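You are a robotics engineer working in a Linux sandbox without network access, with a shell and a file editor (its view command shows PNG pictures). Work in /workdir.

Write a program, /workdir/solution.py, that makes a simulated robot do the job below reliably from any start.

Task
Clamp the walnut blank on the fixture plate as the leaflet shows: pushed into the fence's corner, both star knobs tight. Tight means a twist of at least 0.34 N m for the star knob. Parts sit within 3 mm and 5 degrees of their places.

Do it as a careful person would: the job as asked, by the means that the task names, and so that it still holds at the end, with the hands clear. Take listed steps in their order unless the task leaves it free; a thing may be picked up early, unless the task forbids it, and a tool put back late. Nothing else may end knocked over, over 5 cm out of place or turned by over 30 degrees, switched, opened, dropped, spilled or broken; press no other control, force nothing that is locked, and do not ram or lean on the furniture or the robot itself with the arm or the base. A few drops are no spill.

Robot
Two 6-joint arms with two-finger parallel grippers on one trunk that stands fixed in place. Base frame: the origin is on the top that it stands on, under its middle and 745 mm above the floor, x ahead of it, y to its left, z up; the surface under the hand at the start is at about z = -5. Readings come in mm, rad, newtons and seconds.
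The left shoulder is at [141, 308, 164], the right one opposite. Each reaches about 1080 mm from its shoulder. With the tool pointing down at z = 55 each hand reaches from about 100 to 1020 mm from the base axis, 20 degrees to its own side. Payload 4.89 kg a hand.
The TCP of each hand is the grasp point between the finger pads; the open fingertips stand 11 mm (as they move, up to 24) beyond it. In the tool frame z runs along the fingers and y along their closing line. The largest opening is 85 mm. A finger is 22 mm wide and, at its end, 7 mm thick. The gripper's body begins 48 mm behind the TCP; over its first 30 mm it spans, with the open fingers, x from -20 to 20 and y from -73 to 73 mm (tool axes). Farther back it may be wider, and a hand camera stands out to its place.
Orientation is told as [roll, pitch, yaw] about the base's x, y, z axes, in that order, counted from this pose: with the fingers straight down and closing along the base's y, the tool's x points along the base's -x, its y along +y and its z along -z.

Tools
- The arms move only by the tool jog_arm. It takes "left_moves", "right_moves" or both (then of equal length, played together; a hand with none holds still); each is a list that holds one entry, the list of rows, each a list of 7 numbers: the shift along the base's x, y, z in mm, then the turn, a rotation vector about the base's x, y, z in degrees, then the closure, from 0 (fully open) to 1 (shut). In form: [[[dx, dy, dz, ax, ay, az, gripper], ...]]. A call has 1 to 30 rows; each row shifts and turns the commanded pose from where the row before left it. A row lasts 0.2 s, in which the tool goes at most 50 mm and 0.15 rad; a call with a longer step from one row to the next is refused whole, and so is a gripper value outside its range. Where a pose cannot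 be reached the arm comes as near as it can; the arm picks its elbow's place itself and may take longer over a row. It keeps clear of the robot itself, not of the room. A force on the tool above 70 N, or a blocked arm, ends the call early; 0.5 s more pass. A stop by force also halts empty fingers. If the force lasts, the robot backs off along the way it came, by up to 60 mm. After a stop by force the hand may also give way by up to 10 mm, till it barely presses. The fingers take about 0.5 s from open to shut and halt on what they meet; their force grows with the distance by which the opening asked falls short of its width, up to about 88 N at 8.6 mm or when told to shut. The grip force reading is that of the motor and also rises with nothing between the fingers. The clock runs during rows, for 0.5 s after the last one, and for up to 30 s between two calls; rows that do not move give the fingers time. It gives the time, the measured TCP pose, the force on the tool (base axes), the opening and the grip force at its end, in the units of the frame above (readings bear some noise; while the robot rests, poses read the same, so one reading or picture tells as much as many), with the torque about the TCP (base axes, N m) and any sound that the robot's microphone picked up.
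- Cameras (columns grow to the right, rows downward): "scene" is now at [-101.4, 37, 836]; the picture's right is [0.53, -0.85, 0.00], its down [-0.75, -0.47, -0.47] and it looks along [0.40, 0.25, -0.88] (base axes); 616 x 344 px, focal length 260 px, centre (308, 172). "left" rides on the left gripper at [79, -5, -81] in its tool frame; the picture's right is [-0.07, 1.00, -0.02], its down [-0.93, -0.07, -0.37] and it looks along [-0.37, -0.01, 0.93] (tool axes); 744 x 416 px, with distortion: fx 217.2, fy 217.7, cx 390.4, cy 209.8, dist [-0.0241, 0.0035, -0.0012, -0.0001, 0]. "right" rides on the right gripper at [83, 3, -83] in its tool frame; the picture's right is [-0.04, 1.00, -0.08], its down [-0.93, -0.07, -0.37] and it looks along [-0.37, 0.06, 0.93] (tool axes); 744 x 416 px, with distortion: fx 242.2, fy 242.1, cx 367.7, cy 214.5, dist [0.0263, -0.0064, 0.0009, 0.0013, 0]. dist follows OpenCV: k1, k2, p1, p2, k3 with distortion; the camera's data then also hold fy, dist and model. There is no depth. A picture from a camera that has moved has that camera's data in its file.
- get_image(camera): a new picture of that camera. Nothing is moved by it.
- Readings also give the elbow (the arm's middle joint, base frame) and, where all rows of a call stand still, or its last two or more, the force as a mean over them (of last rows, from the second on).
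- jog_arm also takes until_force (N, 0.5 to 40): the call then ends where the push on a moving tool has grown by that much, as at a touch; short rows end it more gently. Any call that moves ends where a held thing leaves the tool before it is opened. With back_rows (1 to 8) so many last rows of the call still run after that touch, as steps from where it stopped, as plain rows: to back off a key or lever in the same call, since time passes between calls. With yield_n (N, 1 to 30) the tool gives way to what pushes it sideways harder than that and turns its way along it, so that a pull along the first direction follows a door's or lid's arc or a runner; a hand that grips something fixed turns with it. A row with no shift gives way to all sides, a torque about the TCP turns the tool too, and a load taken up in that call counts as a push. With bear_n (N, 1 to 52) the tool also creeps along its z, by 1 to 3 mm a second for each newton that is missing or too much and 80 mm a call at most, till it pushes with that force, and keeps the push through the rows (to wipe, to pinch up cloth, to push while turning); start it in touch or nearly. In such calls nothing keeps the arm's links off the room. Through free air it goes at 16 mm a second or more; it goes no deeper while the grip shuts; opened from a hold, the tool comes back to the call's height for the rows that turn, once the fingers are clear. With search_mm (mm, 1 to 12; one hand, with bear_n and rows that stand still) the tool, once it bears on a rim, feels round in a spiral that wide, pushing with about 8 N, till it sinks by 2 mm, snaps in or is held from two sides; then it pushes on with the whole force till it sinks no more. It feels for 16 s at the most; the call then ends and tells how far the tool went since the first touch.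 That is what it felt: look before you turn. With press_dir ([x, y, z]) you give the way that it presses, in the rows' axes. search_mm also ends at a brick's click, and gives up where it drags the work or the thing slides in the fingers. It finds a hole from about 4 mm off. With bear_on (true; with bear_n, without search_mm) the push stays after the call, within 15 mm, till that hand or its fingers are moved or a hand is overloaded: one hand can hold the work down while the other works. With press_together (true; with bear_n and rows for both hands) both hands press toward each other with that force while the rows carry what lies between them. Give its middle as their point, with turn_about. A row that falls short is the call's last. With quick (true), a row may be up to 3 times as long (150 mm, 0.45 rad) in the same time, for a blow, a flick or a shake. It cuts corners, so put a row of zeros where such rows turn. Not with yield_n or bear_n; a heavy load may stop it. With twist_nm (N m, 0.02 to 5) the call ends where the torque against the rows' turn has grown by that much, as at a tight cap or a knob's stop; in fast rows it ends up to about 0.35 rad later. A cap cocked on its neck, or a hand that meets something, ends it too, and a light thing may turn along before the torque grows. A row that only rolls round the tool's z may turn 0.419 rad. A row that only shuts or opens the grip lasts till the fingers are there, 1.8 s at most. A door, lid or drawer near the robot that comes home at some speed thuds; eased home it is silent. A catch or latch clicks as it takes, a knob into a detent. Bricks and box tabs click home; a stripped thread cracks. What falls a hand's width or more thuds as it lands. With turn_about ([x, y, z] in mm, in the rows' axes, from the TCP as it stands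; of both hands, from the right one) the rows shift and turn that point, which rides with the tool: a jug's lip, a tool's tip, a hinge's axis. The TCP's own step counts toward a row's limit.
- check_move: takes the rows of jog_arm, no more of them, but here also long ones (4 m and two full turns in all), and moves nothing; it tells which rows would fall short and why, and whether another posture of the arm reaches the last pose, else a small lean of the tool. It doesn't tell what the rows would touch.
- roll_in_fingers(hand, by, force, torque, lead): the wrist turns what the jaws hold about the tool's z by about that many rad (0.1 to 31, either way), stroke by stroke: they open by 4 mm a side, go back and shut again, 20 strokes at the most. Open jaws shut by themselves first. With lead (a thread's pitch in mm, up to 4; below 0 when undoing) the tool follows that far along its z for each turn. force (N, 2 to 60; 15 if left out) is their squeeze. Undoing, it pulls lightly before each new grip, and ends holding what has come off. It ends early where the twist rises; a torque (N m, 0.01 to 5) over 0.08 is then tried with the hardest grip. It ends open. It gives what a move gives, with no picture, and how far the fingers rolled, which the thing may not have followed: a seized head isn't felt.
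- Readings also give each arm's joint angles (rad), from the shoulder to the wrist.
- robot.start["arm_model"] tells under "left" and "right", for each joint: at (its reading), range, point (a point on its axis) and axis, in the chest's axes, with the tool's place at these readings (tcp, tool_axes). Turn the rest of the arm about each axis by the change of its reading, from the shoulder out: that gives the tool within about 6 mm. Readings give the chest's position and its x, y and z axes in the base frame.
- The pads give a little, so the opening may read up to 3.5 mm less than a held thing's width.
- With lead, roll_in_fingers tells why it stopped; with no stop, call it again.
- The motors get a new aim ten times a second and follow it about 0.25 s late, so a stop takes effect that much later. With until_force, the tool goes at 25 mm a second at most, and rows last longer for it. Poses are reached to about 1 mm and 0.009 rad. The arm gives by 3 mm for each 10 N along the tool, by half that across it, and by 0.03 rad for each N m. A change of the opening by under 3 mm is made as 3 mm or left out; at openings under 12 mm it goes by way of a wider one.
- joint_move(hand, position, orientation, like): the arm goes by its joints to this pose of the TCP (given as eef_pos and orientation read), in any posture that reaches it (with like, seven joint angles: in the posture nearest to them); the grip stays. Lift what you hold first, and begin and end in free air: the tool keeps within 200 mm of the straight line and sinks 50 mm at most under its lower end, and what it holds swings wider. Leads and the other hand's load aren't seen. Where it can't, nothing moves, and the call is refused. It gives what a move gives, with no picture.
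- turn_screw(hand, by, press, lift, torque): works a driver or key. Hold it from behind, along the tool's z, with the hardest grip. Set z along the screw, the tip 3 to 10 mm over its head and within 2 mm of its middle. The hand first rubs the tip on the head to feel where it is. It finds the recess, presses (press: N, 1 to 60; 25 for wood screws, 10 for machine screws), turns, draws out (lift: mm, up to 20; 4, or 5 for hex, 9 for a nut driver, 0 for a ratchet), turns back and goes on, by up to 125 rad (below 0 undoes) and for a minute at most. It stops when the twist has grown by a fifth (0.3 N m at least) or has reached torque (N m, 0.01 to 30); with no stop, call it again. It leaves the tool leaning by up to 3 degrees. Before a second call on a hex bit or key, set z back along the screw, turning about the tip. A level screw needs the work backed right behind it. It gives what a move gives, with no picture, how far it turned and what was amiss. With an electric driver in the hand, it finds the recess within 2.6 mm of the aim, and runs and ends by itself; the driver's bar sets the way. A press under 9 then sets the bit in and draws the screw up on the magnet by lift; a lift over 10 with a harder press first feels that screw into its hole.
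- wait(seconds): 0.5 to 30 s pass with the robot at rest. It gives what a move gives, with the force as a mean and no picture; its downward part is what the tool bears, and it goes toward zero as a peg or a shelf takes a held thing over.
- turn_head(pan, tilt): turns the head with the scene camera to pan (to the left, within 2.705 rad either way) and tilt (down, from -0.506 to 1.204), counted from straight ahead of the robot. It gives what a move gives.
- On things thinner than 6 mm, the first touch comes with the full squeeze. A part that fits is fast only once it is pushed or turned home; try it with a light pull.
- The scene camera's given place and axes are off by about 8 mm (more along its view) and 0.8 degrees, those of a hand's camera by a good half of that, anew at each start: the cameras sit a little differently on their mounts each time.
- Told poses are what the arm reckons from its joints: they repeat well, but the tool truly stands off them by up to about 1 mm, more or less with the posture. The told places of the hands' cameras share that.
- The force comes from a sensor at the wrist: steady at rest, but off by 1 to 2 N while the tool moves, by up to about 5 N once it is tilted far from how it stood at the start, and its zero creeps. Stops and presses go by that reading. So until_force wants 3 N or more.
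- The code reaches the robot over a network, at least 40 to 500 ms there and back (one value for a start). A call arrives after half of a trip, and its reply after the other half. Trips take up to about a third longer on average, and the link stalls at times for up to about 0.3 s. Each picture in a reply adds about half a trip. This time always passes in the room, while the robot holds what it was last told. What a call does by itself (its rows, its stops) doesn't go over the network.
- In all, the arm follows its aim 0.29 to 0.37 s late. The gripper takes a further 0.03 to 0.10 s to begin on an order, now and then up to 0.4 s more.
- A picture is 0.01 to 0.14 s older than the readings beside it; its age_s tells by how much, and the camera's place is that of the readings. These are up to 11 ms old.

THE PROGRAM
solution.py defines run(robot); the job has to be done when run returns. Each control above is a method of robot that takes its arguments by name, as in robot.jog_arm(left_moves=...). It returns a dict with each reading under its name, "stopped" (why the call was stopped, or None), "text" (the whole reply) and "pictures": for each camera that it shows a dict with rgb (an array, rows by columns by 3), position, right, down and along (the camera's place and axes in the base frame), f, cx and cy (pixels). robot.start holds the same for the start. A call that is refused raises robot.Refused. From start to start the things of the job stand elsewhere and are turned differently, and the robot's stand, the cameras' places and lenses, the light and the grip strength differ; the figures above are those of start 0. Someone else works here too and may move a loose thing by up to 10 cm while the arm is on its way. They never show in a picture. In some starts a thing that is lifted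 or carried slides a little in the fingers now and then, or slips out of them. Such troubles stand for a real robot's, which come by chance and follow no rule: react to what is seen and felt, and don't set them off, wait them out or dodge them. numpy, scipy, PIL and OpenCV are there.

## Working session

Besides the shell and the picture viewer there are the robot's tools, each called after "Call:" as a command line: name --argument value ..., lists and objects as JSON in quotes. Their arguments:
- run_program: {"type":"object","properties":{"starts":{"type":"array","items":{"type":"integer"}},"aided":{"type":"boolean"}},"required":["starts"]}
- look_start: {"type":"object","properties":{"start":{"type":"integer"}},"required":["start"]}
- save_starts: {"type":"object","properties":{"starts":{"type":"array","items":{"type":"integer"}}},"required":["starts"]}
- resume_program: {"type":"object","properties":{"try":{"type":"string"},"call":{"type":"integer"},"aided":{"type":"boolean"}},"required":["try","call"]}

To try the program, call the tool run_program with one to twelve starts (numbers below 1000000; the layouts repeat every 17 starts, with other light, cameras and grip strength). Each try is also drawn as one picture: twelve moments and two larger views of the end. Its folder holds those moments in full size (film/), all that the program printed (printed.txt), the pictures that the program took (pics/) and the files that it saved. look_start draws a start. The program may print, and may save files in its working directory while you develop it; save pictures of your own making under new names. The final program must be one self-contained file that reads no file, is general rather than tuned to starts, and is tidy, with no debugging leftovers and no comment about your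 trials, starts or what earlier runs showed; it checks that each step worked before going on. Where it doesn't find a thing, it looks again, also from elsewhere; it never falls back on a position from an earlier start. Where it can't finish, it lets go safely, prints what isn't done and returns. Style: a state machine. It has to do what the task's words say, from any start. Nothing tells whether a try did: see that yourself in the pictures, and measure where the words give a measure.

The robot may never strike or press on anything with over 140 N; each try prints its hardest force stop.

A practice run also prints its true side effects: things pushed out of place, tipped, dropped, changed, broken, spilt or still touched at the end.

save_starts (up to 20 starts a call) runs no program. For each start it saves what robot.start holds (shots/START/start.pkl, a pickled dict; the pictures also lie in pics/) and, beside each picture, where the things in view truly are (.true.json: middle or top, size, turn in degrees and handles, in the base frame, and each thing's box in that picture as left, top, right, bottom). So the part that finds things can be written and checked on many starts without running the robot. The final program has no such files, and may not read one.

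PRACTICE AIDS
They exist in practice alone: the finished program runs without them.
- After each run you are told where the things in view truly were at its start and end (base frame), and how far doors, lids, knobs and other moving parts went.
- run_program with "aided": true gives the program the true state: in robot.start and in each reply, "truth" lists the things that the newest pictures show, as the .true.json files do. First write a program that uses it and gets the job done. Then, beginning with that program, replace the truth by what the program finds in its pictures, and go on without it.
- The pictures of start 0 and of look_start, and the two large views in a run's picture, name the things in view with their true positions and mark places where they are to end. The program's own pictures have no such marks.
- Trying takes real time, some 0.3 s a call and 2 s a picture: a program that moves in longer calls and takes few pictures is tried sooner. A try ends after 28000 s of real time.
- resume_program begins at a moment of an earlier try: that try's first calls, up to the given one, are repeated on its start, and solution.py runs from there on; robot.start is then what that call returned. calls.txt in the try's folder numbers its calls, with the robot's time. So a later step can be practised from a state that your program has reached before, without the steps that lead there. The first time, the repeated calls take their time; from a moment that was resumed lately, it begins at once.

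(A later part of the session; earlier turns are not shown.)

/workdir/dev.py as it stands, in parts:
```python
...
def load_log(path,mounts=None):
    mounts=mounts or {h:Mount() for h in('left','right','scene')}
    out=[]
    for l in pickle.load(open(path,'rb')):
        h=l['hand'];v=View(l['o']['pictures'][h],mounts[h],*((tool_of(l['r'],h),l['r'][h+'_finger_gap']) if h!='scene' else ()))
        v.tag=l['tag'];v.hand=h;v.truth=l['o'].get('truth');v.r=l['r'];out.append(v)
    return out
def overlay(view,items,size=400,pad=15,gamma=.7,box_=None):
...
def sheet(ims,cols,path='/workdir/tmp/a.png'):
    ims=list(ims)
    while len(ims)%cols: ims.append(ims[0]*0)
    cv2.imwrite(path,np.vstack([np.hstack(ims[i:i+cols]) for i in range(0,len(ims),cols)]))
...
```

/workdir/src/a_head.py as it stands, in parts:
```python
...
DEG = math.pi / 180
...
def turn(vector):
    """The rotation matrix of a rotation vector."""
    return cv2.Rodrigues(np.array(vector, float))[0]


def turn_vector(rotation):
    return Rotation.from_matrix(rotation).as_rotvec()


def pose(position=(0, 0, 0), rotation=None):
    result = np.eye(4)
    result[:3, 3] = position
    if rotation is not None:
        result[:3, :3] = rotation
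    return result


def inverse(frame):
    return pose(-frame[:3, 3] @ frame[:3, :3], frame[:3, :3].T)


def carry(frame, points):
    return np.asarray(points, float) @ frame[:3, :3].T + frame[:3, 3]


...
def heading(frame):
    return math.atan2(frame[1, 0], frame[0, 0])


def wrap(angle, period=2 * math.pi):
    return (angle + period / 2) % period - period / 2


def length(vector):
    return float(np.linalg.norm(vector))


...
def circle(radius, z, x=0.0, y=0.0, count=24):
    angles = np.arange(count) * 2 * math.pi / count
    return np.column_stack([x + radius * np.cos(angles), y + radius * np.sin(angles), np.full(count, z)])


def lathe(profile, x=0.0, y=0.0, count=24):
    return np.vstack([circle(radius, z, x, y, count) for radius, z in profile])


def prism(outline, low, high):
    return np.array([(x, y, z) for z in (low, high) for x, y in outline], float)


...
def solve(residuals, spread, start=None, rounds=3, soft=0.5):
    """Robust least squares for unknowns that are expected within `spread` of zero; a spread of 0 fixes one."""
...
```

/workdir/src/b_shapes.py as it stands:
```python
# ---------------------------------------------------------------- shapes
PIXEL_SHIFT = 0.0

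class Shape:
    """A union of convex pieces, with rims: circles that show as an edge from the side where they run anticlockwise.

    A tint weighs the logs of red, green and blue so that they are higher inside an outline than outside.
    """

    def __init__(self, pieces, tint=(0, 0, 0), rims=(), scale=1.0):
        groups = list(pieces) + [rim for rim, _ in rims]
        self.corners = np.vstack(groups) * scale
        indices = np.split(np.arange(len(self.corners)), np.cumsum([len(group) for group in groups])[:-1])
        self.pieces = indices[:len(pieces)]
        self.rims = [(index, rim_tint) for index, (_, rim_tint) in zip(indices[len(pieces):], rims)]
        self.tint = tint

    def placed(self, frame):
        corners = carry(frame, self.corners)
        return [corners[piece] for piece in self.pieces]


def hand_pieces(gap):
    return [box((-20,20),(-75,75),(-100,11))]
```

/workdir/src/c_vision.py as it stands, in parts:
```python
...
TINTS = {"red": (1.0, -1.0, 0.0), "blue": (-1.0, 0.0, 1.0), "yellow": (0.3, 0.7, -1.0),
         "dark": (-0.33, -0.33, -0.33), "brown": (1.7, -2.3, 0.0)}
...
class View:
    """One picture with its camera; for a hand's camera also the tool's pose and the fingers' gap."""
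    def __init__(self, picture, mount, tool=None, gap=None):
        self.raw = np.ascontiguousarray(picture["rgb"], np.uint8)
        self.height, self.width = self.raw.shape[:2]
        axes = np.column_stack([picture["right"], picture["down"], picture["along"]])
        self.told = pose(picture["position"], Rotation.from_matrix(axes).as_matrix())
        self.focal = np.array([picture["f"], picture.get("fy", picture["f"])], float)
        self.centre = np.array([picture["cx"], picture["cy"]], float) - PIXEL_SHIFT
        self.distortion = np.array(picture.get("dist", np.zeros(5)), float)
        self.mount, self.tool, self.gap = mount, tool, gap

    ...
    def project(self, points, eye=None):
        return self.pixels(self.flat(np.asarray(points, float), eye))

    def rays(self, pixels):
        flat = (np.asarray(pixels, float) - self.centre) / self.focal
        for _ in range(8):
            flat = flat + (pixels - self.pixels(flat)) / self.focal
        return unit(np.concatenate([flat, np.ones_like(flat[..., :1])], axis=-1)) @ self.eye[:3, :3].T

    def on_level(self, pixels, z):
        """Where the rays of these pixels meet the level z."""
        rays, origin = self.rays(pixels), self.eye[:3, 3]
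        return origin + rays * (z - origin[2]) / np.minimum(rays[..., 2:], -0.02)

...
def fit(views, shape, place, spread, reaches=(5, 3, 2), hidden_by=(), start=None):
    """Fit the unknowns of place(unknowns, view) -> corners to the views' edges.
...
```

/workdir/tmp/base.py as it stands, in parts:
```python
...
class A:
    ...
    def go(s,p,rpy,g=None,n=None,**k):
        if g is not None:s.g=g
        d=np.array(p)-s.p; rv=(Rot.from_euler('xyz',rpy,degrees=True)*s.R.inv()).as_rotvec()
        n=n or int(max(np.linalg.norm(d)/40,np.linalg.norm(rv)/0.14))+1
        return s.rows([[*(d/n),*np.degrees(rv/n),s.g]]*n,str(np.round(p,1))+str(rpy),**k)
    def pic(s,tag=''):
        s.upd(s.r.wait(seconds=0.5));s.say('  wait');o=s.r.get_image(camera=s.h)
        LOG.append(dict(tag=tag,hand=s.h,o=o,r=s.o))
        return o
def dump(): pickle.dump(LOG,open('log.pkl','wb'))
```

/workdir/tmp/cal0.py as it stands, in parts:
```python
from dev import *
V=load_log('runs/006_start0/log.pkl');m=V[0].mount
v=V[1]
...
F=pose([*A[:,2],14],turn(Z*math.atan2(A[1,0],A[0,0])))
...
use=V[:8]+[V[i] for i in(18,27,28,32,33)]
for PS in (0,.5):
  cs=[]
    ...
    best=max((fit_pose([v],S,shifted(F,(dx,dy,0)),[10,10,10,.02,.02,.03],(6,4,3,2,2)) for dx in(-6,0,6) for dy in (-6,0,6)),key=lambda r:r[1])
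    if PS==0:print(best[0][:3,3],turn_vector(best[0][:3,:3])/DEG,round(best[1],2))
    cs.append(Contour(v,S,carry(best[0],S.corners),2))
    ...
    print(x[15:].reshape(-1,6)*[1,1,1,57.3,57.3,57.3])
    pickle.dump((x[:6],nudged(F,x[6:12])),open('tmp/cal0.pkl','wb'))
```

```bash
cd /workdir; sed -i 's/for PS in (0,.5)/for PS in (.5,)/; s/if PS==0:print(best.*//; s/if PS==0:/if 1:/; s/    print(x\[15.*//' tmp/cal0.py; sed -i '/^PIXEL_SHIFT/d' src/b_shapes.py; sed -i 's/ - PIXEL_SHIFT/ - 0.5/' src/c_vision.py; ./py tmp/cal0.py | tail -1
cat > tmp/meas.py <<'E'
from dev import *
V=load_log('runs/006_start0/log.pkl');m=V[0].mount
m.error,F=pickle.load(open('tmp/cal0.pkl','rb'));m.calibrated=True
dark=np.max([v.raw.max(2) for v in V[:37]],0)<75
dark=cv2.dilate(cv2.morphologyEx(dark.astype(np.uint8),cv2.MORPH_CLOSE,np.ones((25,25))),np.ones((15,15)))
dark[:2]=dark[-2:]=dark[:,:2]=dark[:,-2:]=1
for v in V: v.open_area=dark==0
ims=[]
def meas(name,views,build,p0,spread,show=2):
    p0=np.array(p0,float);views=[V[i] for i in views];n=len(p0)
    def place(x,v):
        p=p0+x[:n];i=views.index(v)
        return carry(pose(p[:3]+x[n+3*i:n+3*i+3],turn(Z*p[3]*DEG)),build(*p[4:]).corners)
    S=build(*p0[4:])
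    x,sup=fit(views,S,place,list(spread)+[.1]*(3*len(views)),(5,4,3,2,2,1.5))
    print(name,p0+x[:n],round(sup,2))
    for v in views[:show]: ims.append(overlay(v,[(S,place(x,v))],380,8))
    return p0+x[:n]
meas('pin x y z yaw r h c',[15,14,13,10,11,9,17,30],lambda r,h,c:Shape([lathe([(r-c,0),(r,c),(r,h-c),(r-c,h)])],TINTS['yellow']),[484,181,-5,0,5.4,39,1],[2,2,2,0,1,2,.5])
meas('post r1 h1 r2 h2 r3 h3 c',[11,15,10,14,9,30,20],lambda r1,h1,r2,h2,r3,h3,c:Shape([lathe([(r1-c,0),(r1,c),(r1,h1+1)]),lathe([(r2,h1),(r2,h2)]),lathe([(r3,h2-1),(r3,h3-c),(r3-c,h3)])],TINTS['blue']),[489,253,-5,0,5.3,10,10,28,3.6,41,1],[2,2,2,0,1,2,1,2,1,2,.5])
def arm(l,w,t,nl,nw,h1,r1,h2,r2):
    return Shape([prism([(-l,-w),(-l,w),(l-nl,w),(l,nw),(l,-nw),(l-nl,-w)],0,t)],TINTS['red'],[(circle(r1,t,h1),(0,0,0)),(circle(r2,t,h2),(0,0,0))])
meas('arm l w t nl nw h1 r1 h2 r2',[15,18,17,20,14,10,11],arm,[431,203,-5,52,39,11,9,13,6,9,4.3,-28,4.3],[2,2,2,2,1,1,1,3,2,2,1,2,1])
meas('arm2',[20,19,18,17,15,23],arm,[431,112,-5,156,39,11,9,13,6,9,4.3,-28,4.3],[2,2,2,2,1,1,1,3,2,2,1,2,1],1)
def knob(R,r,z0,z1,c,rc,rh,zc):
    ps=[lathe([(rh,0),(rh,z0+1)]),lathe([(rc,z0+1),(rc,z1-c),(rc-6,zc)],count=20)]
    for k in range(5):
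        a=k*72*DEG;ps.append(np.vstack([lathe([(r-1,z0),(r,z0+1),(r,z1-c),(r-c*.3,z1-c*.3),(r-c,z1)],d*math.cos(a),d*math.sin(a),16) for d in(R-r,5)]))
    return Shape(ps,TINTS['dark'])
for yw in (145+18,):
  meas('knob R r z0 z1 c rc rh zc',[23,25,20,24,22,18,19],knob,[329,49,-5,yw+36,25,7,10,21,2.5,17,9,23],[2,2,2,20,1,1,2,2,1,2,2,1],3)
meas('washer R t r',[30,29,10,11,9],lambda R,t,r:Shape([lathe([(R,0),(R,t)])],(0,0,0),[(circle(r,t),(0,0,0))]),[509,336,2.7,0,11,4.6,4.3],[1,1,1,0,.5,.5,.5],1)
def fence(a,b,c,d,e,f,t,p,r):
    return Shape([box((-a,b),(-c,d),(0,t)),box((-e,b),(-f,d),(0,t))],TINTS['yellow'],[(circle(r,t),(0,0,0)),(circle(r,t,0,-p),(0,0,0))])
v=V[33];print(v.on_level(np.array([743,415])-np.array([(1550-1338,1266-1122),(1742-1338,1267-1122)])/.9,6))
meas('fence a b c d e f t p r',[33,32,34,35,1],fence,[537.5,671.5,-5,-16,13,13,162,14,54,13,11,147.8,5.7],[3,3,2,2,2,2,2,2,2,2,1,2,1],2)
meas('blank',[35,36,33],lambda l,w,t:Shape([box((-l,l),(-w,w),(0,t))],TINTS['brown']),[401,698,-5,83,78.5,26,16.6],[2,2,2,2,1,1,1],1)
p=36.94
for j in(1,4):
  c=carry(F,[-.5*p,(2.5-j)*p,0]);print(c)
  meas('stud',[6,1,0,2,3,5,27,33],lambda r,h:Shape([lathe([(r,0),(r,h-.5),(r-.5,h)])]),[*c,0,3.7,55],[.3,.3,0,0,.5,4],1)
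meas('plate',[1,0,2,3,5,6,27,33,18],lambda a,b,c,d,t:Shape([box((-a,b),(-c,d),(-t,0))]),[*F[:3,3],-12.29,78,78,115,115,18.5],[0,0,0,0,3,3,3,3,1],1)
sheet(ims,5)
E
time ./py tmp/meas.py
```

```text
mount [-3.88  2.69 -0.35] [-0.34 -0.38 -0.28] plate [366.11 407.37  13.19] [ -0.03  -0.03 -12.29] 36.943865909628066 5.641990487723284 10.13632353352466 res 0.08366838550805386
pin x y z yaw r h c [483.55 181.12  -5.34   0.     5.39  39.3    1.23] 0.96
post r1 h1 r2 h2 r3 h3 c [488.42 252.5   -5.64   0.     5.01  12.82   9.97  28.97   3.58  41.29   1.09] 0.9
arm l w t nl nw h1 r1 h2 r2 [430.99 203.17  -4.89  51.72  38.57  11.02   8.89  14.39   6.33   9.23   4.17 -27.73   4.23] 0.95
arm2 [430.38 112.3   -5.14 156.26  38.56  10.93   9.13  14.41   6.24   9.29   4.07 -27.69   4.05] 0.9
knob R r z0 z1 c rc rh zc [329.82  50.59  -4.08 204.67  24.31   8.17   9.76  21.02   2.3   15.97   9.79  23.  ] 0.3
washer R t r [509.05 335.35   2.81   0.    11.08   4.38   4.09] 0.87
[[538.31 671.61   6.  ]
 [497.1  530.17   6.  ]]
fence a b c d e f t p r [538.16 671.49  -5.55 -16.08  12.6   12.93 162.56  12.89  53.27  12.62  11.31 147.81   5.72] 0.95
blank [400.9  697.38  -5.76  83.44  78.63  25.93  16.6 ] 0.85
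[359.86 465.44  13.15]
stud [360.16 465.02  13.15   0.     3.18  61.05] 0.5
[336.26 357.16  13.2 ]
stud [336.21 357.09  13.2    0.     3.56  56.08] 0.65
plate [366.11 407.37  13.19 -12.29  83.22  83.1  114.17 120.01  14.79] 0.81
real	0m4.590s
user	0m4.495s
sys	0m0.080s
```

View /workdir/tmp/a.png

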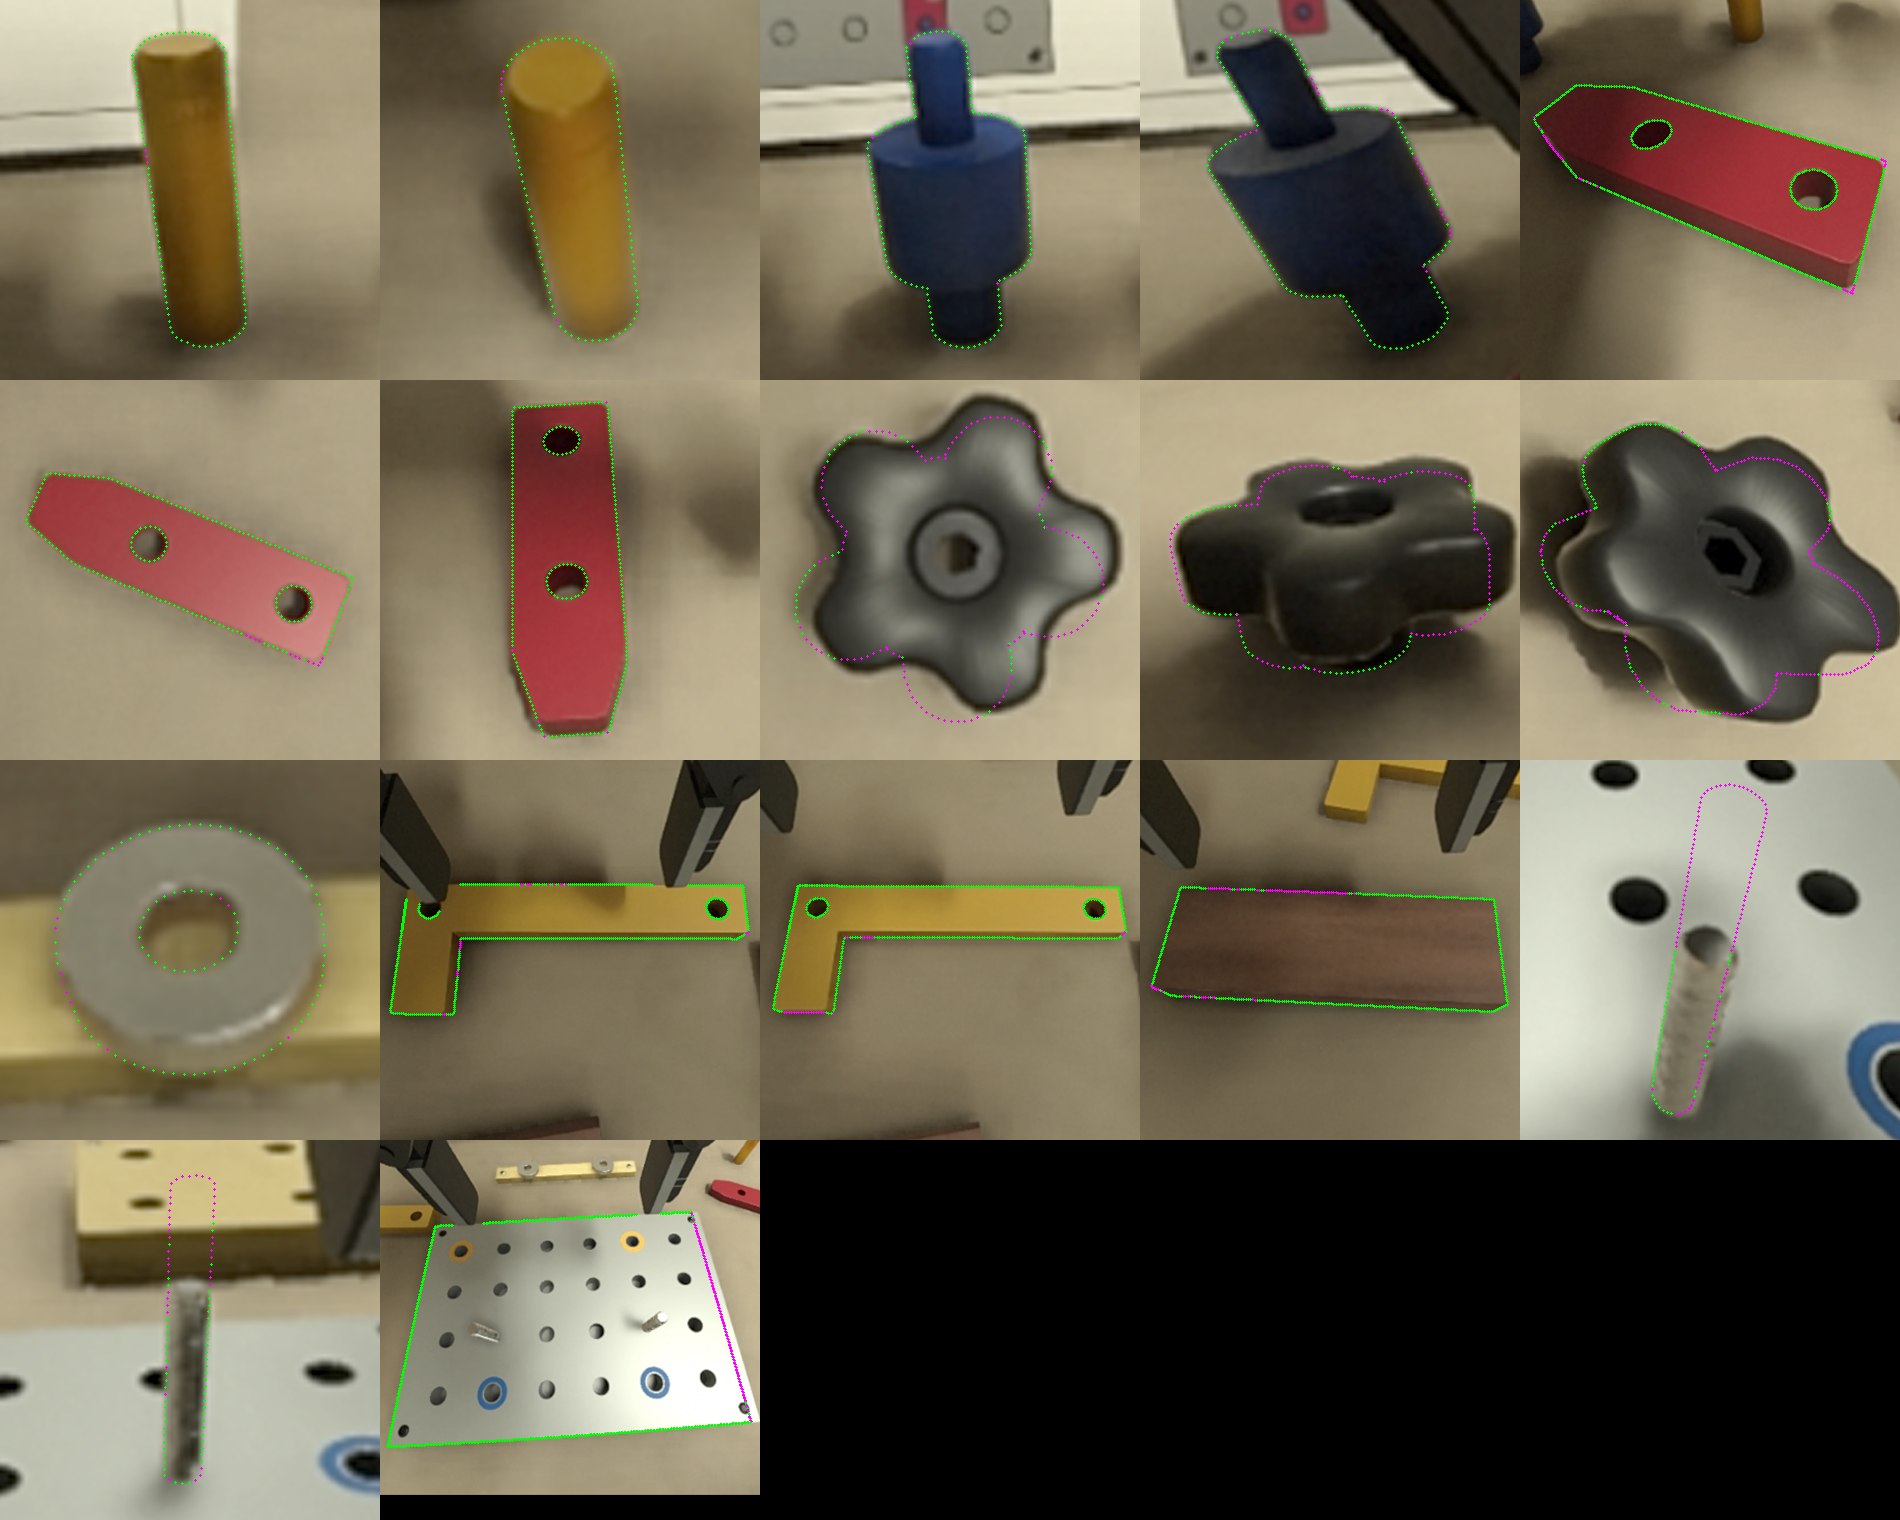

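```bash
cd /workdir
python3 - <<'E'
s=open('tmp/meas.py').read()
head=s[:s.index("meas('pin")]
knob=s[s.index('def knob'):s.index('for yw')]
open('tmp/meas_head.py','w').write(head)
open('tmp/meas2.py','w').write(head+knob+'''
meas('knob R r z0 z1 c rc rh zc',[23,25,20,24,22,18,19],knob,[329,48.5,-5,145,25,7,10,21,2.5,17,9,23],[2,2,.3,5,1,1,2,2,1,2,2,1],3)
p=36.94
for j in(1,4):
  c=carry(F,[-.5*p,(2.5-j)*p,0]);print(c)
  meas('stud',[6,1,0,2,3,5,27,33],lambda r,h:Shape([lathe([(r,0),(r,h-.5),(r-.5,h)])]),[*c,0,3.7,42],[.3,.3,0,0,.5,4],2)
print(carry(inverse(F),V[27].on_level(np.array([743,415])-np.array([(229,1291-1122),(334,1259-1122),(379,1355-1122),(256,1408-1122),(260,1304-1122),(317,1284-1122),(341,1339-1122),(277,1364-1122)])/.9,15)))
print(carry(inverse(F),V[1].on_level(np.array([743,415])-np.array([(508,201),(608,196),(563,325),(543,224),(598,220),(637,286),(575,290)])/.9,15)))
print('rack',carry(inverse(F),V[30].on_level(np.array([743,415])-np.array([(797-669,1260-1122),(1019-669,1244-1122),(1023-669,1264-1122),(790-669,1280-1122)])/.9,2.8)))
ims.append(ims[0]*0)
g=[cv2.resize((255*(V[i].raw[::-1,::-1,::-1][:190,0:620]/255.)**.45).astype(np.uint8),(760,233)) for i in (25,38,40,43)]
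cv2.imwrite('tmp/a.png',np.vstack([np.hstack(ims[:4]),np.hstack(ims[4:]),np.hstack(g[:2]),np.hstack(g[2:])]))
''')
E
./py tmp/meas2.py
```

```text
knob R r z0 z1 c rc rh zc [329.24  48.61  -5.05 144.76  24.77   8.1   13.53  22.27   0.71  18.33   8.42  24.23] 0.83
[359.86 465.44  13.15]
stud [359.91 465.25  13.15   0.     3.52  37.42] 0.87
[336.26 357.16  13.2 ]
stud [336.17 357.04  13.2    0.     3.58  38.25] 0.85
[[  -3.59 -188.55    1.73]
 [  -6.8  -283.99    1.69]
 [ -97.19 -281.44    1.74]
 [ -98.17 -187.52    1.79]
 [ -25.02 -210.11    1.73]
 [ -25.02 -260.39    1.71]
 [ -75.93 -260.16    1.74]
 [ -75.73 -209.31    1.76]]
[[  -1.95 -183.03    1.73]
 [  -3.13 -280.15    1.69]
 [ -96.76 -184.38    1.79]
 [ -24.26 -205.39    1.74]
 [ -24.07 -256.99    1.71]
 [ -75.94 -256.44    1.74]
 [ -75.44 -205.79    1.76]]
rack [[162.37  74.71 -10.45]
 [163.06 -74.09 -10.51]
 [147.1  -74.55 -10.5 ]
 [147.02  74.48 -10.44]]
```

View /workdir/tmp/a.png

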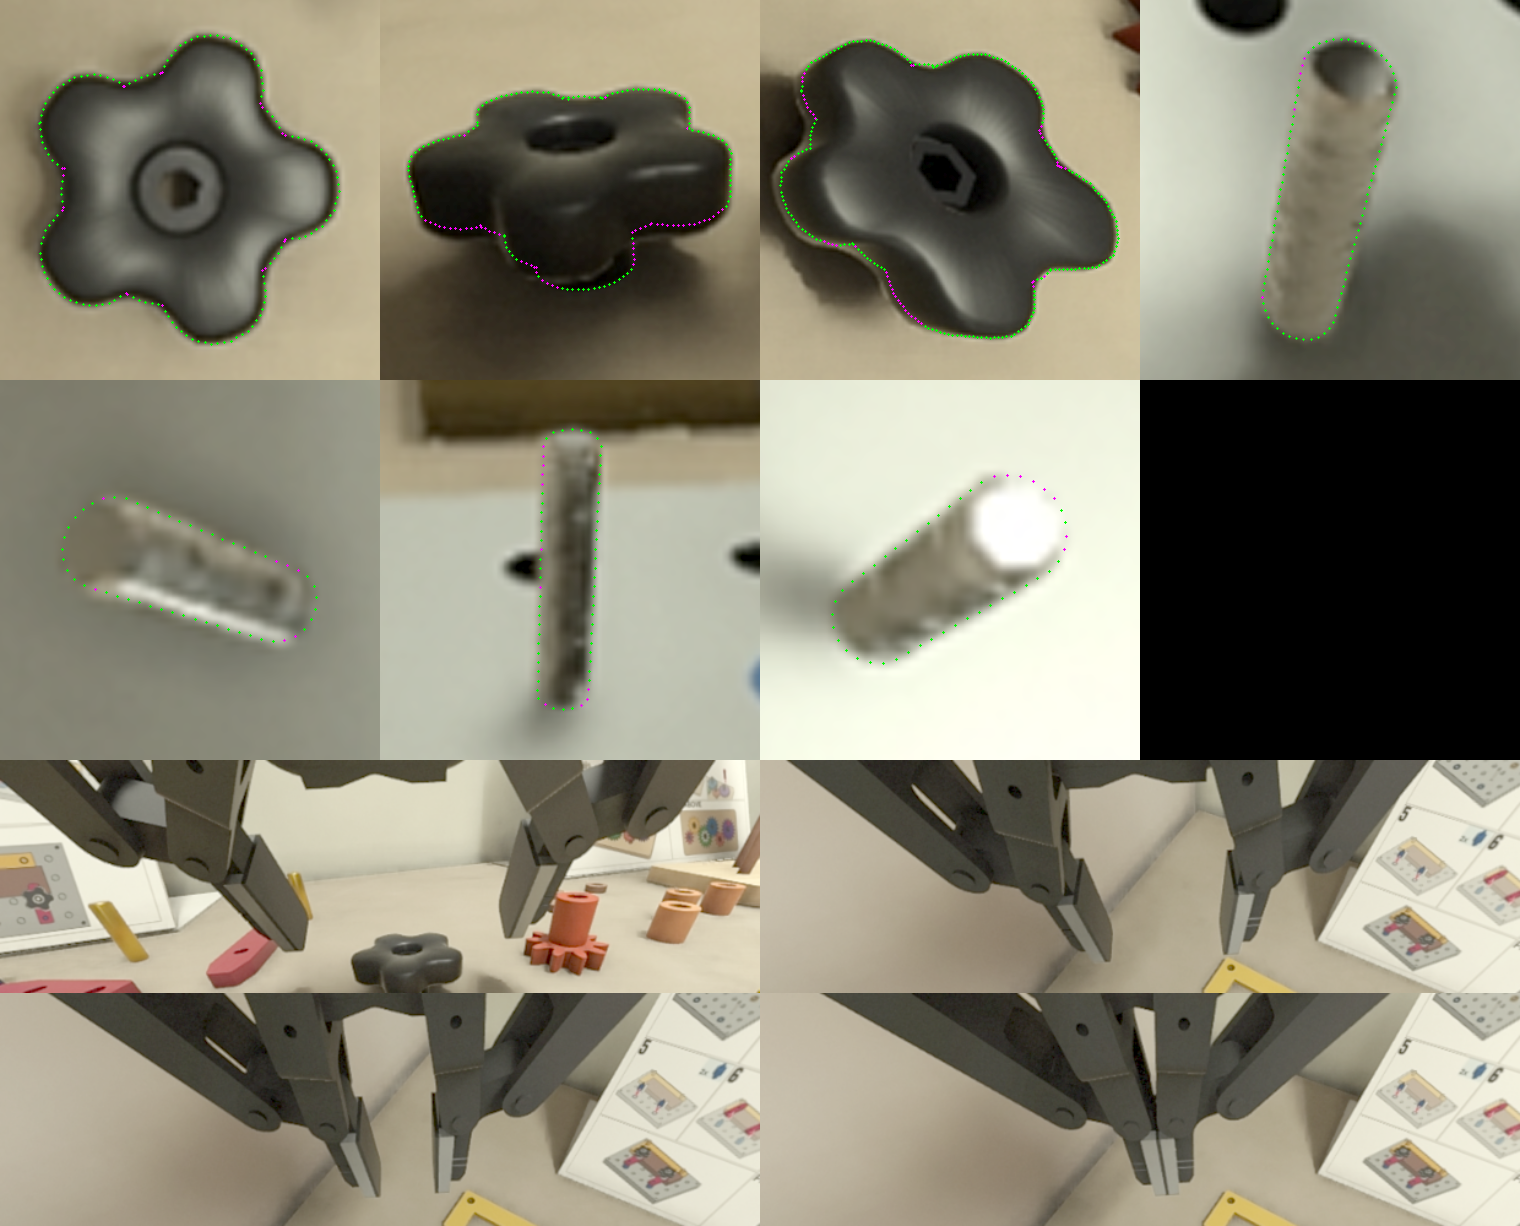

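```bash
cd /workdir; python3 - <<'E'
s=open('src/b_shapes.py').read()
s=s[:s.index('def hand_pieces')]+'''def finger_tip(gap):
    """How far the fingertips stand beyond the TCP at this gap."""
    return math.sqrt(57.5 ** 2 - (gap / 2 - 5.6) ** 2) - 33


def pad_pieces(gap):
    tip = finger_tip(gap)
    return [box((-11, 11), (side * gap / 2, side * (gap / 2 + 7)), (tip - 37.5, tip)) for side in (1, -1)]


def hand_pieces(gap):
    """The gripper as convex pieces in the tool frame."""
    tip, inner = finger_tip(gap), gap / 2
    knuckle_z = -68 - 0.23 * gap
    finger = [
        np.vstack([box((-7.5, 7.5), (inner + 5, inner + 10), (tip - 20, tip - 13)),
                   box((-8, 8), (inner + 2, inner + 15), (tip - 50, tip - 36))]),
        np.vstack([box((-14, 14), (inner + 1, inner + 14), (tip - 50, tip - 39)),
                   box((-20, 20), (0.6 * inner + 3, 0.6 * inner + 17), (0.6 * tip - 60, 0.6 * tip - 53)),
                   box((-20, 20), (7, 20), (-84, -76))]),
        np.vstack([box((-14, 14), (inner + 8, inner + 32), (tip - 56, tip - 45)),
                   box((-14, 14), (25, 62 + 0.1 * gap), (knuckle_z - 8, knuckle_z + 5))])]
    return (pad_pieces(gap) + [piece * (1, side, 1) for piece in finger for side in (1, -1)]
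            + [lathe([(39, -150), (39, -85), (30, -64)], count=12)])


'''
open('src/b_shapes.py','w').write(s)
E
cat > tmp/meas3.py <<'E'
from dev import *
V=load_log('runs/006_start0/log.pkl');m=V[0].mount
m.error,F=pickle.load(open('tmp/cal0.pkl','rb'));m.calibrated=True
g=[]
for i in (25,38,40,43):
    v=V[i];im=(255*(v.raw[:,:,::-1]/255.)**.45).astype(np.uint8).copy()
    c,_=cv2.findContours((~v.open_area).astype(np.uint8),cv2.RETR_LIST,cv2.CHAIN_APPROX_NONE);cv2.drawContours(im,c,-1,(0,0,255))
    g.append(cv2.resize(im[::-1,::-1][:190,:620],(760,233)))
ims=[]
for i in (25,35,4,2,37,38,39,40,41,42):
    v=V[i];v.open_area=np.ones((416,744),bool)
    S=Shape(pad_pieces(v.gap),TINTS['dark']);hid=[carry(v.tool,p) for p in hand_pieces(v.gap)[2:]]
    def place(x,_):
        tip=finger_tip(v.gap);g=v.gap+x[3]
        return carry(v.tool,np.vstack([box((-11-x[5], 11+x[5]), (s * g / 2, s * (g / 2 + 7+x[4])), (tip - 37.5, tip)) for s in (1, -1)])+x[:3])
    x,sup=fit([v],S,place,[1,1,1,1,1,0],(3,2,1.5),hid);print(v.gap,x,round(sup,2),(inverse(v.tool)@v.told)[:3,3])
    if i in(25,4,38,40):ims.append(overlay(v,[(S,place(x,0))],380,8,.45))
# leaflet corners from run 003
import json
def vw(n):
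    p=json.load(open(f'runs/003_start0/pics/{n}_left.json'));p['rgb']=cv2.imread(f'runs/003_start0/pics/{n}_left.png')[:,:,::-1];return View(p,m)
obs={'005':[(837-669,82),(1111-669,69),(1106-669,251),(866-669,266)],'007':[(1558-1338,98),(1886-1338,84),(1866-1338,296),(1586-1338,317)],'009':[(135,480-374),(469,460-374),(460,676-374),(174,696-374)],'012':[(718-669,487-374),(1055-669,465-374),(1057-669,684-374),(770-669,701-374)]}
C=[]
for k in range(4):
    A=0;b=0
    for n,o in obs.items():
        v=vw(n);d=v.rays(np.array([743,415])-np.array(o[k])/.9);M=np.eye(3)-np.outer(d,d);A=A+M;b=b+M@v.eye[:3,3]
    C.append(np.linalg.solve(A,b))
print(carry(inverse(pose([673,341,-5.3],turn(Z*-12.3*DEG))),C))
v=vw('009');u,w=np.meshgrid(np.linspace(0,1,760),np.linspace(0,1,500));C=np.array(C)
G=C[0]+u[...,None]*(C[1]-C[0])+w[...,None]*(C[3]-C[0])
a=cv2.remap(v.raw[:,:,::-1].copy(),v.project(G).astype(np.float32),None,cv2.INTER_CUBIC)
b=cv2.resize(cv2.imread('shots/6/pics/000_right.png')[::-1,::-1],(760,500))
cv2.imwrite('tmp/a.png',np.vstack([np.hstack(ims),np.hstack(g[:2]),np.hstack(g[2:]),np.hstack([a,b])]))
E
./py tmp/meas3.py
```

```text
85.2 [-0.12  0.16  0.22  0.55 -0.54  0.  ] 0.79 [ 80.51  -4.34 -81.35]
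85.2 [ 0.1  -0.32  0.37  0.47 -0.51  0.  ] 0.73 [ 80.5   -4.76 -81.31]
85.2 [ 0.07 -0.11  0.23  0.45  1.02  0.  ] 0.75 [ 80.51  -4.41 -81.39]
85.2 [-0.09 -0.33  0.31  0.51 -0.49  0.  ] 0.74 [ 80.45  -4.76 -81.33]
68.4 [-0.07 -0.08  0.35  0.2  -0.55  0.  ] 0.76 [ 80.38  -4.27 -81.19]
51.2 [ 0.04 -0.05  0.04  0.32 -0.6   0.  ] 0.76 [ 80.38  -4.35 -81.19]
34.4 [-0.15 -0.07  0.26  0.18 -0.55  0.  ] 0.75 [ 80.38  -4.35 -81.19]
25.2 [-0.07 -0.12 -0.08  0.35 -0.59  0.  ] 0.75 [ 80.38  -4.35 -81.09]
17.2 [-0.13 -0.07  0.14  0.25 -0.52  0.  ] 0.74 [ 80.38  -4.35 -81.19]
8.4 [-1.6   0.07 -0.71  0.49 -0.27  0.  ] 0.92 [ 80.38  -4.27 -81.09]
[[  51.17  199.08  252.24]
 [  52.06 -200.31  251.17]
 [ -91.56 -199.19    5.76]
 [ -91.76  196.71    7.04]]
```

View /workdir/tmp/a.png

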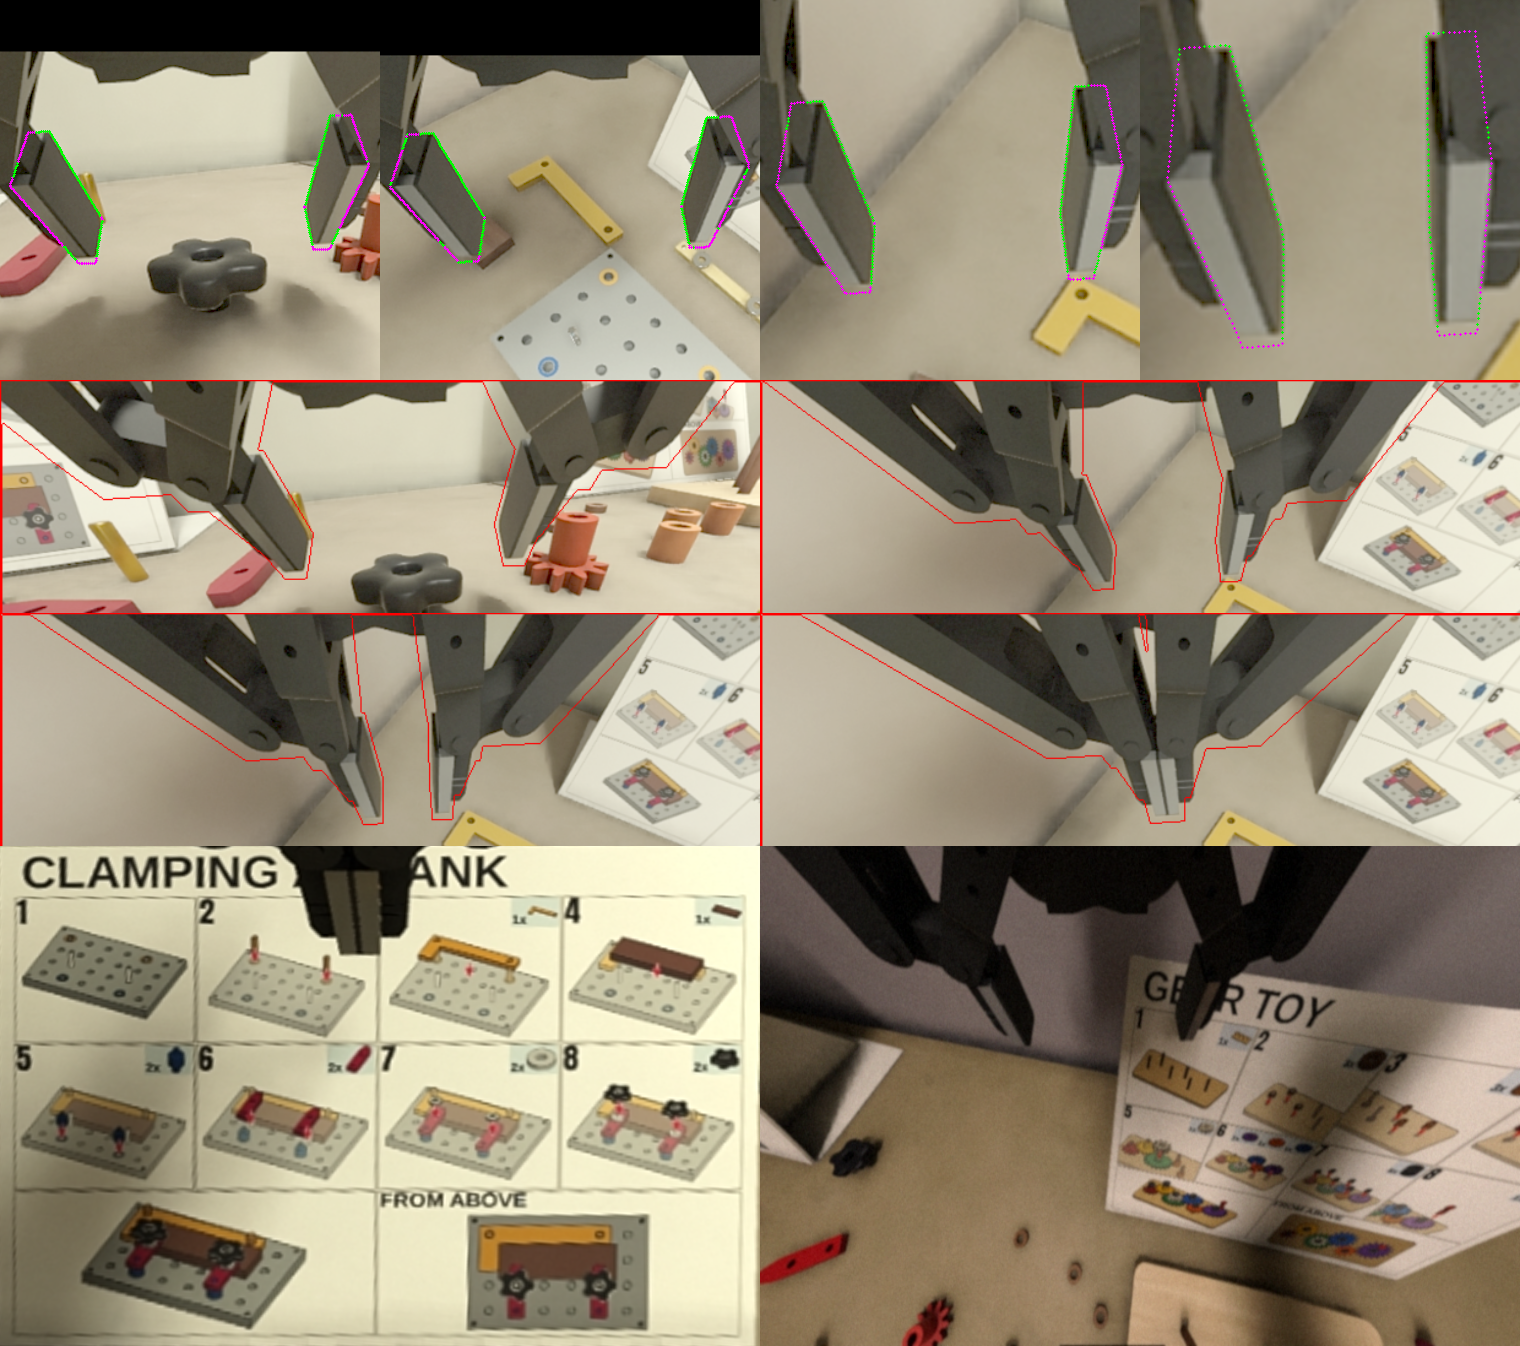

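```bash
cd /workdir; cat > tmp/meas4.py <<'E'
from dev import *
V=load_log('runs/006_start0/log.pkl');m=V[0].mount
m.error,F=pickle.load(open('tmp/cal0.pkl','rb'));m.calibrated=True
M0=inverse(V[0].tool)@V[0].told
for v in V[:40:3]:
    M=inverse(v.tool)@v.told;print(v.tool[:3,3],round(heading(v.tool)/DEG),M[:3,3],turn_vector(M[:3,:3]@M0[:3,:3].T)/DEG)
for i in (25,35,4,2,38,40,42):
    v=V[i];v.open_area=np.ones((416,744),bool)
    S=Shape(pad_pieces(v.gap),TINTS['dark']);hid=[carry(v.tool,p) for p in hand_pieces(v.gap)[2:]]
    def place(x,_):
        tip=finger_tip(v.gap);g=v.gap+x[3]
        return carry(v.tool,np.vstack([box((-11-x[5], 11+x[5]), (s * g / 2, s * (g / 2 + 7+x[4])), (tip - 37.5, tip)) for s in (1, -1)])+x[:3])
    x,sup=fit([v],S,place,[2,2,2,1,1,1],(3,2,1.5),hid,start=np.array([-1.3,0,0,0,0,0.]));print(v.gap,x,round(sup,2))
E
./py tmp/meas4.py
```

```text
[429.7 399.6 150.3] 180 [ 80.5  -4.4 -81.1] [0. 0. 0.]
[330.4 399.5 130.2] -30 [ 80.32  -4.36 -81.34] [-0.14  0.04  0.01]
[379.5 399.3  90.2] 80 [ 80.31  -4.22 -81.14] [-0.05 -0.09  0.03]
[489.1 253.4  54.9] 168 [ 80.28  -4.47 -81.55] [-0.03  0.06 -0.  ]
[488.9 252.8  70.2] 168 [ 80.25  -4.56 -81.43] [0.03 0.11 0.09]
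[483.7 181.   29.8] 168 [ 80.33  -4.49 -81.28] [-0.02 -0.   -0.03]
[469.8 203.4  70.3] 168 [ 80.21  -4.51 -81.24] [-0.05  0.05  0.07]
[431.  111.8  69.5] 156 [ 80.24  -4.43 -81.1 ] [ 0.08 -0.04  0.03]
[328.4  49.7  40.1] 130 [ 80.37  -4.37 -81.07] [ 0.02 -0.01  0.03]
[289.7 170.   79.6] 150 [ 80.26  -4.38 -81.36] [0.01 0.03 0.04]
[509.  336.   25.2] 168 [ 80.11  -4.44 -81.44] [-0.01  0.09  0.05]
[519.7 606.1  50.3] 168 [ 80.41  -4.33 -81.18] [0.04 0.   0.03]
[401.1 697.9  50. ] -110 [ 80.41  -4.57 -81.44] [-0.09  0.07  0.03]
[401.1 697.6 250.3] -160 [ 80.38  -4.35 -81.19] [-0.02 -0.03  0.05]
85.2 [-1.46  0.18  0.29  0.63  1.1  -1.25] 0.92
85.2 [-1.16 -0.33  0.34  0.44  1.02 -1.29] 0.84
85.2 [-1.14 -0.11  0.21  0.42  0.84 -1.23] 0.81
85.2 [-1.41 -0.33  0.36  0.56  1.66 -1.26] 0.84
51.2 [-1.09 -0.06 -0.09  0.3   0.2  -1.14] 0.87
25.2 [-0.87 -0.15 -0.45  0.28 -0.29 -1.02] 0.89
8.4 [-1.16  0.03  0.04  0.32 -0.07 -0.97] 0.93
```

```bash
cd /workdir
cat > src/e_arm.py <<'E'
# ---------------------------------------------------------------- the arms' kinematics

UPPER_ARM, FOREARM, WRIST_ASIDE, WRIST_LINK, TOOL_LENGTH = 425.0, 392.0, 134.0, 100.0, 242.0
DOWN = np.diag([-1.0, 1.0, -1.0])


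def tool_axes(yaw, pitch=0.0, roll=0.0):
    return turn(Z * yaw) @ turn(Y * pitch) @ turn(X * roll) @ DOWN


def cross(a, b):
    return np.array([a[1] * b[2] - a[2] * b[1], a[2] * b[0] - a[0] * b[2], a[0] * b[1] - a[1] * b[0]])


class Posture:
    """An arm with its elbow up and its tool at a given pose; `inward` is +1 if its wrist is offset to the left."""

    def __init__(self, base, inward, tool):
        self.base, self.tool = base, tool
        self.wrist = tool[:3, 3] - TOOL_LENGTH * tool[:3, 2]
        dx, dy, dz = self.wrist - base
        self.radius = math.sqrt(max(dx * dx + dy * dy - WRIST_ASIDE ** 2, 1.0))
        self.pan = wrap(math.atan2(dy, dx) - math.atan2(inward * WRIST_ASIDE, self.radius))
        ahead = np.array([math.cos(self.pan), math.sin(self.pan), 0.0])
        left = np.array([-ahead[1], ahead[0], 0.0])
        self.aside = inward * left
        link = cross(tool[:3, 2], left)
        self.link = link / max(length(link), 1e-6)
        out, up = self.radius - WRIST_LINK * (self.link @ ahead), dz - WRIST_LINK * self.link[2]
        cosine = (out * out + up * up - UPPER_ARM ** 2 - FOREARM ** 2) / (2 * UPPER_ARM * FOREARM)
        self.bend = math.acos(min(max(cosine, -1), 1))
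        lean = math.atan2(out, up) - math.atan2(FOREARM * math.sin(self.bend), UPPER_ARM + FOREARM * cosine)
        self.elbow = base + UPPER_ARM * (math.sin(lean) * ahead + math.cos(lean) * Z)
        self.roll = math.atan2(-self.link @ tool[:3, 1], -self.link @ tool[:3, 0])
        self.in_reach = (self.radius > 70 and abs(self.pan) < 2.9 and 0.3 < self.bend < 2.84
                         and length(link) > 0.4 and abs(self.roll) < 3.0)
E
cat src/a_head.py src/e_arm.py tmp/base.py > solution.py; cat >> solution.py <<'E'
import re
def run(robot):
    L=A(robot,'left');R=A(robot,'right')
    R.go([450,-300,400],[0,0,0])
    L.go([460,286,330],[0,0,0])
    out=[]
    def probe(H,poses,tag):
        rows=[];p=H.p;Rr=H.R.as_matrix()@DOWN
        for T in poses:
            rows.append([*map(float,T[:3,3]-p),*map(float,turn_vector(T[:3,:3]@Rr.T)/DEG),H.g]);p=T[:3,3];Rr=T[:3,:3]
        t=robot.check_move(**{H.h+'_moves':[rows]})['text'];out.append((tag,H.h,poses,t,L.o,R.o));return t
    for g in (0,.6):
      L.go(L.p,[0,0,0],g)
      for z in (25,70,130,220,330):
        for yaw in (0,60,100,160,-60,-100,-160):
            for pitch in ((0,25) if g else (0,)):
                Rr=turn(Y*pitch*DEG)@tool_axes(yaw*DEG)
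                probe(L,[pose((460,286,z),Rr),pose((60+60-242*math.sin(pitch*DEG),286,z),Rr)],('own',g,z,yaw,pitch))
    for z in (25,80,200,400):
        for yaw in (-90,0,-170):
            Rr=tool_axes(yaw*DEG)
            probe(L,[pose((300,0,z),Rr),pose((-150,0,z),Rr)],('polex',z,yaw))
            for x in (-100,-40):
                probe(L,[pose((300,100,z),Rr),pose((60,140,z),Rr),pose((x,160,z),Rr),pose((x,0,z),Rr)],('poley',z,yaw,x))
    for z in (25,100,250):
        for yaw in (-90,0):
            for x in (0,60,130):
                Rr=tool_axes(yaw*DEG)
                probe(L,[pose((200,0,z),Rr),pose((x,-100,z),Rr),pose((x,-400,z),Rr)],('other',z,yaw,x))
    pickle.dump(out,open('probe.pkl','wb'))
    L.go([300,50,300],[0,0,-90]);L.go([200,30,250],[0,-30,-170]);L.pic()
    L.go([300,50,300],[0,0,-90]);L.go([450,-50,480],[0,-40,-90]);L.pic()
    R.go([450,-300,400],[0,0,-90]);L.pic()
    dump()
E
```

```text
(no output)
```

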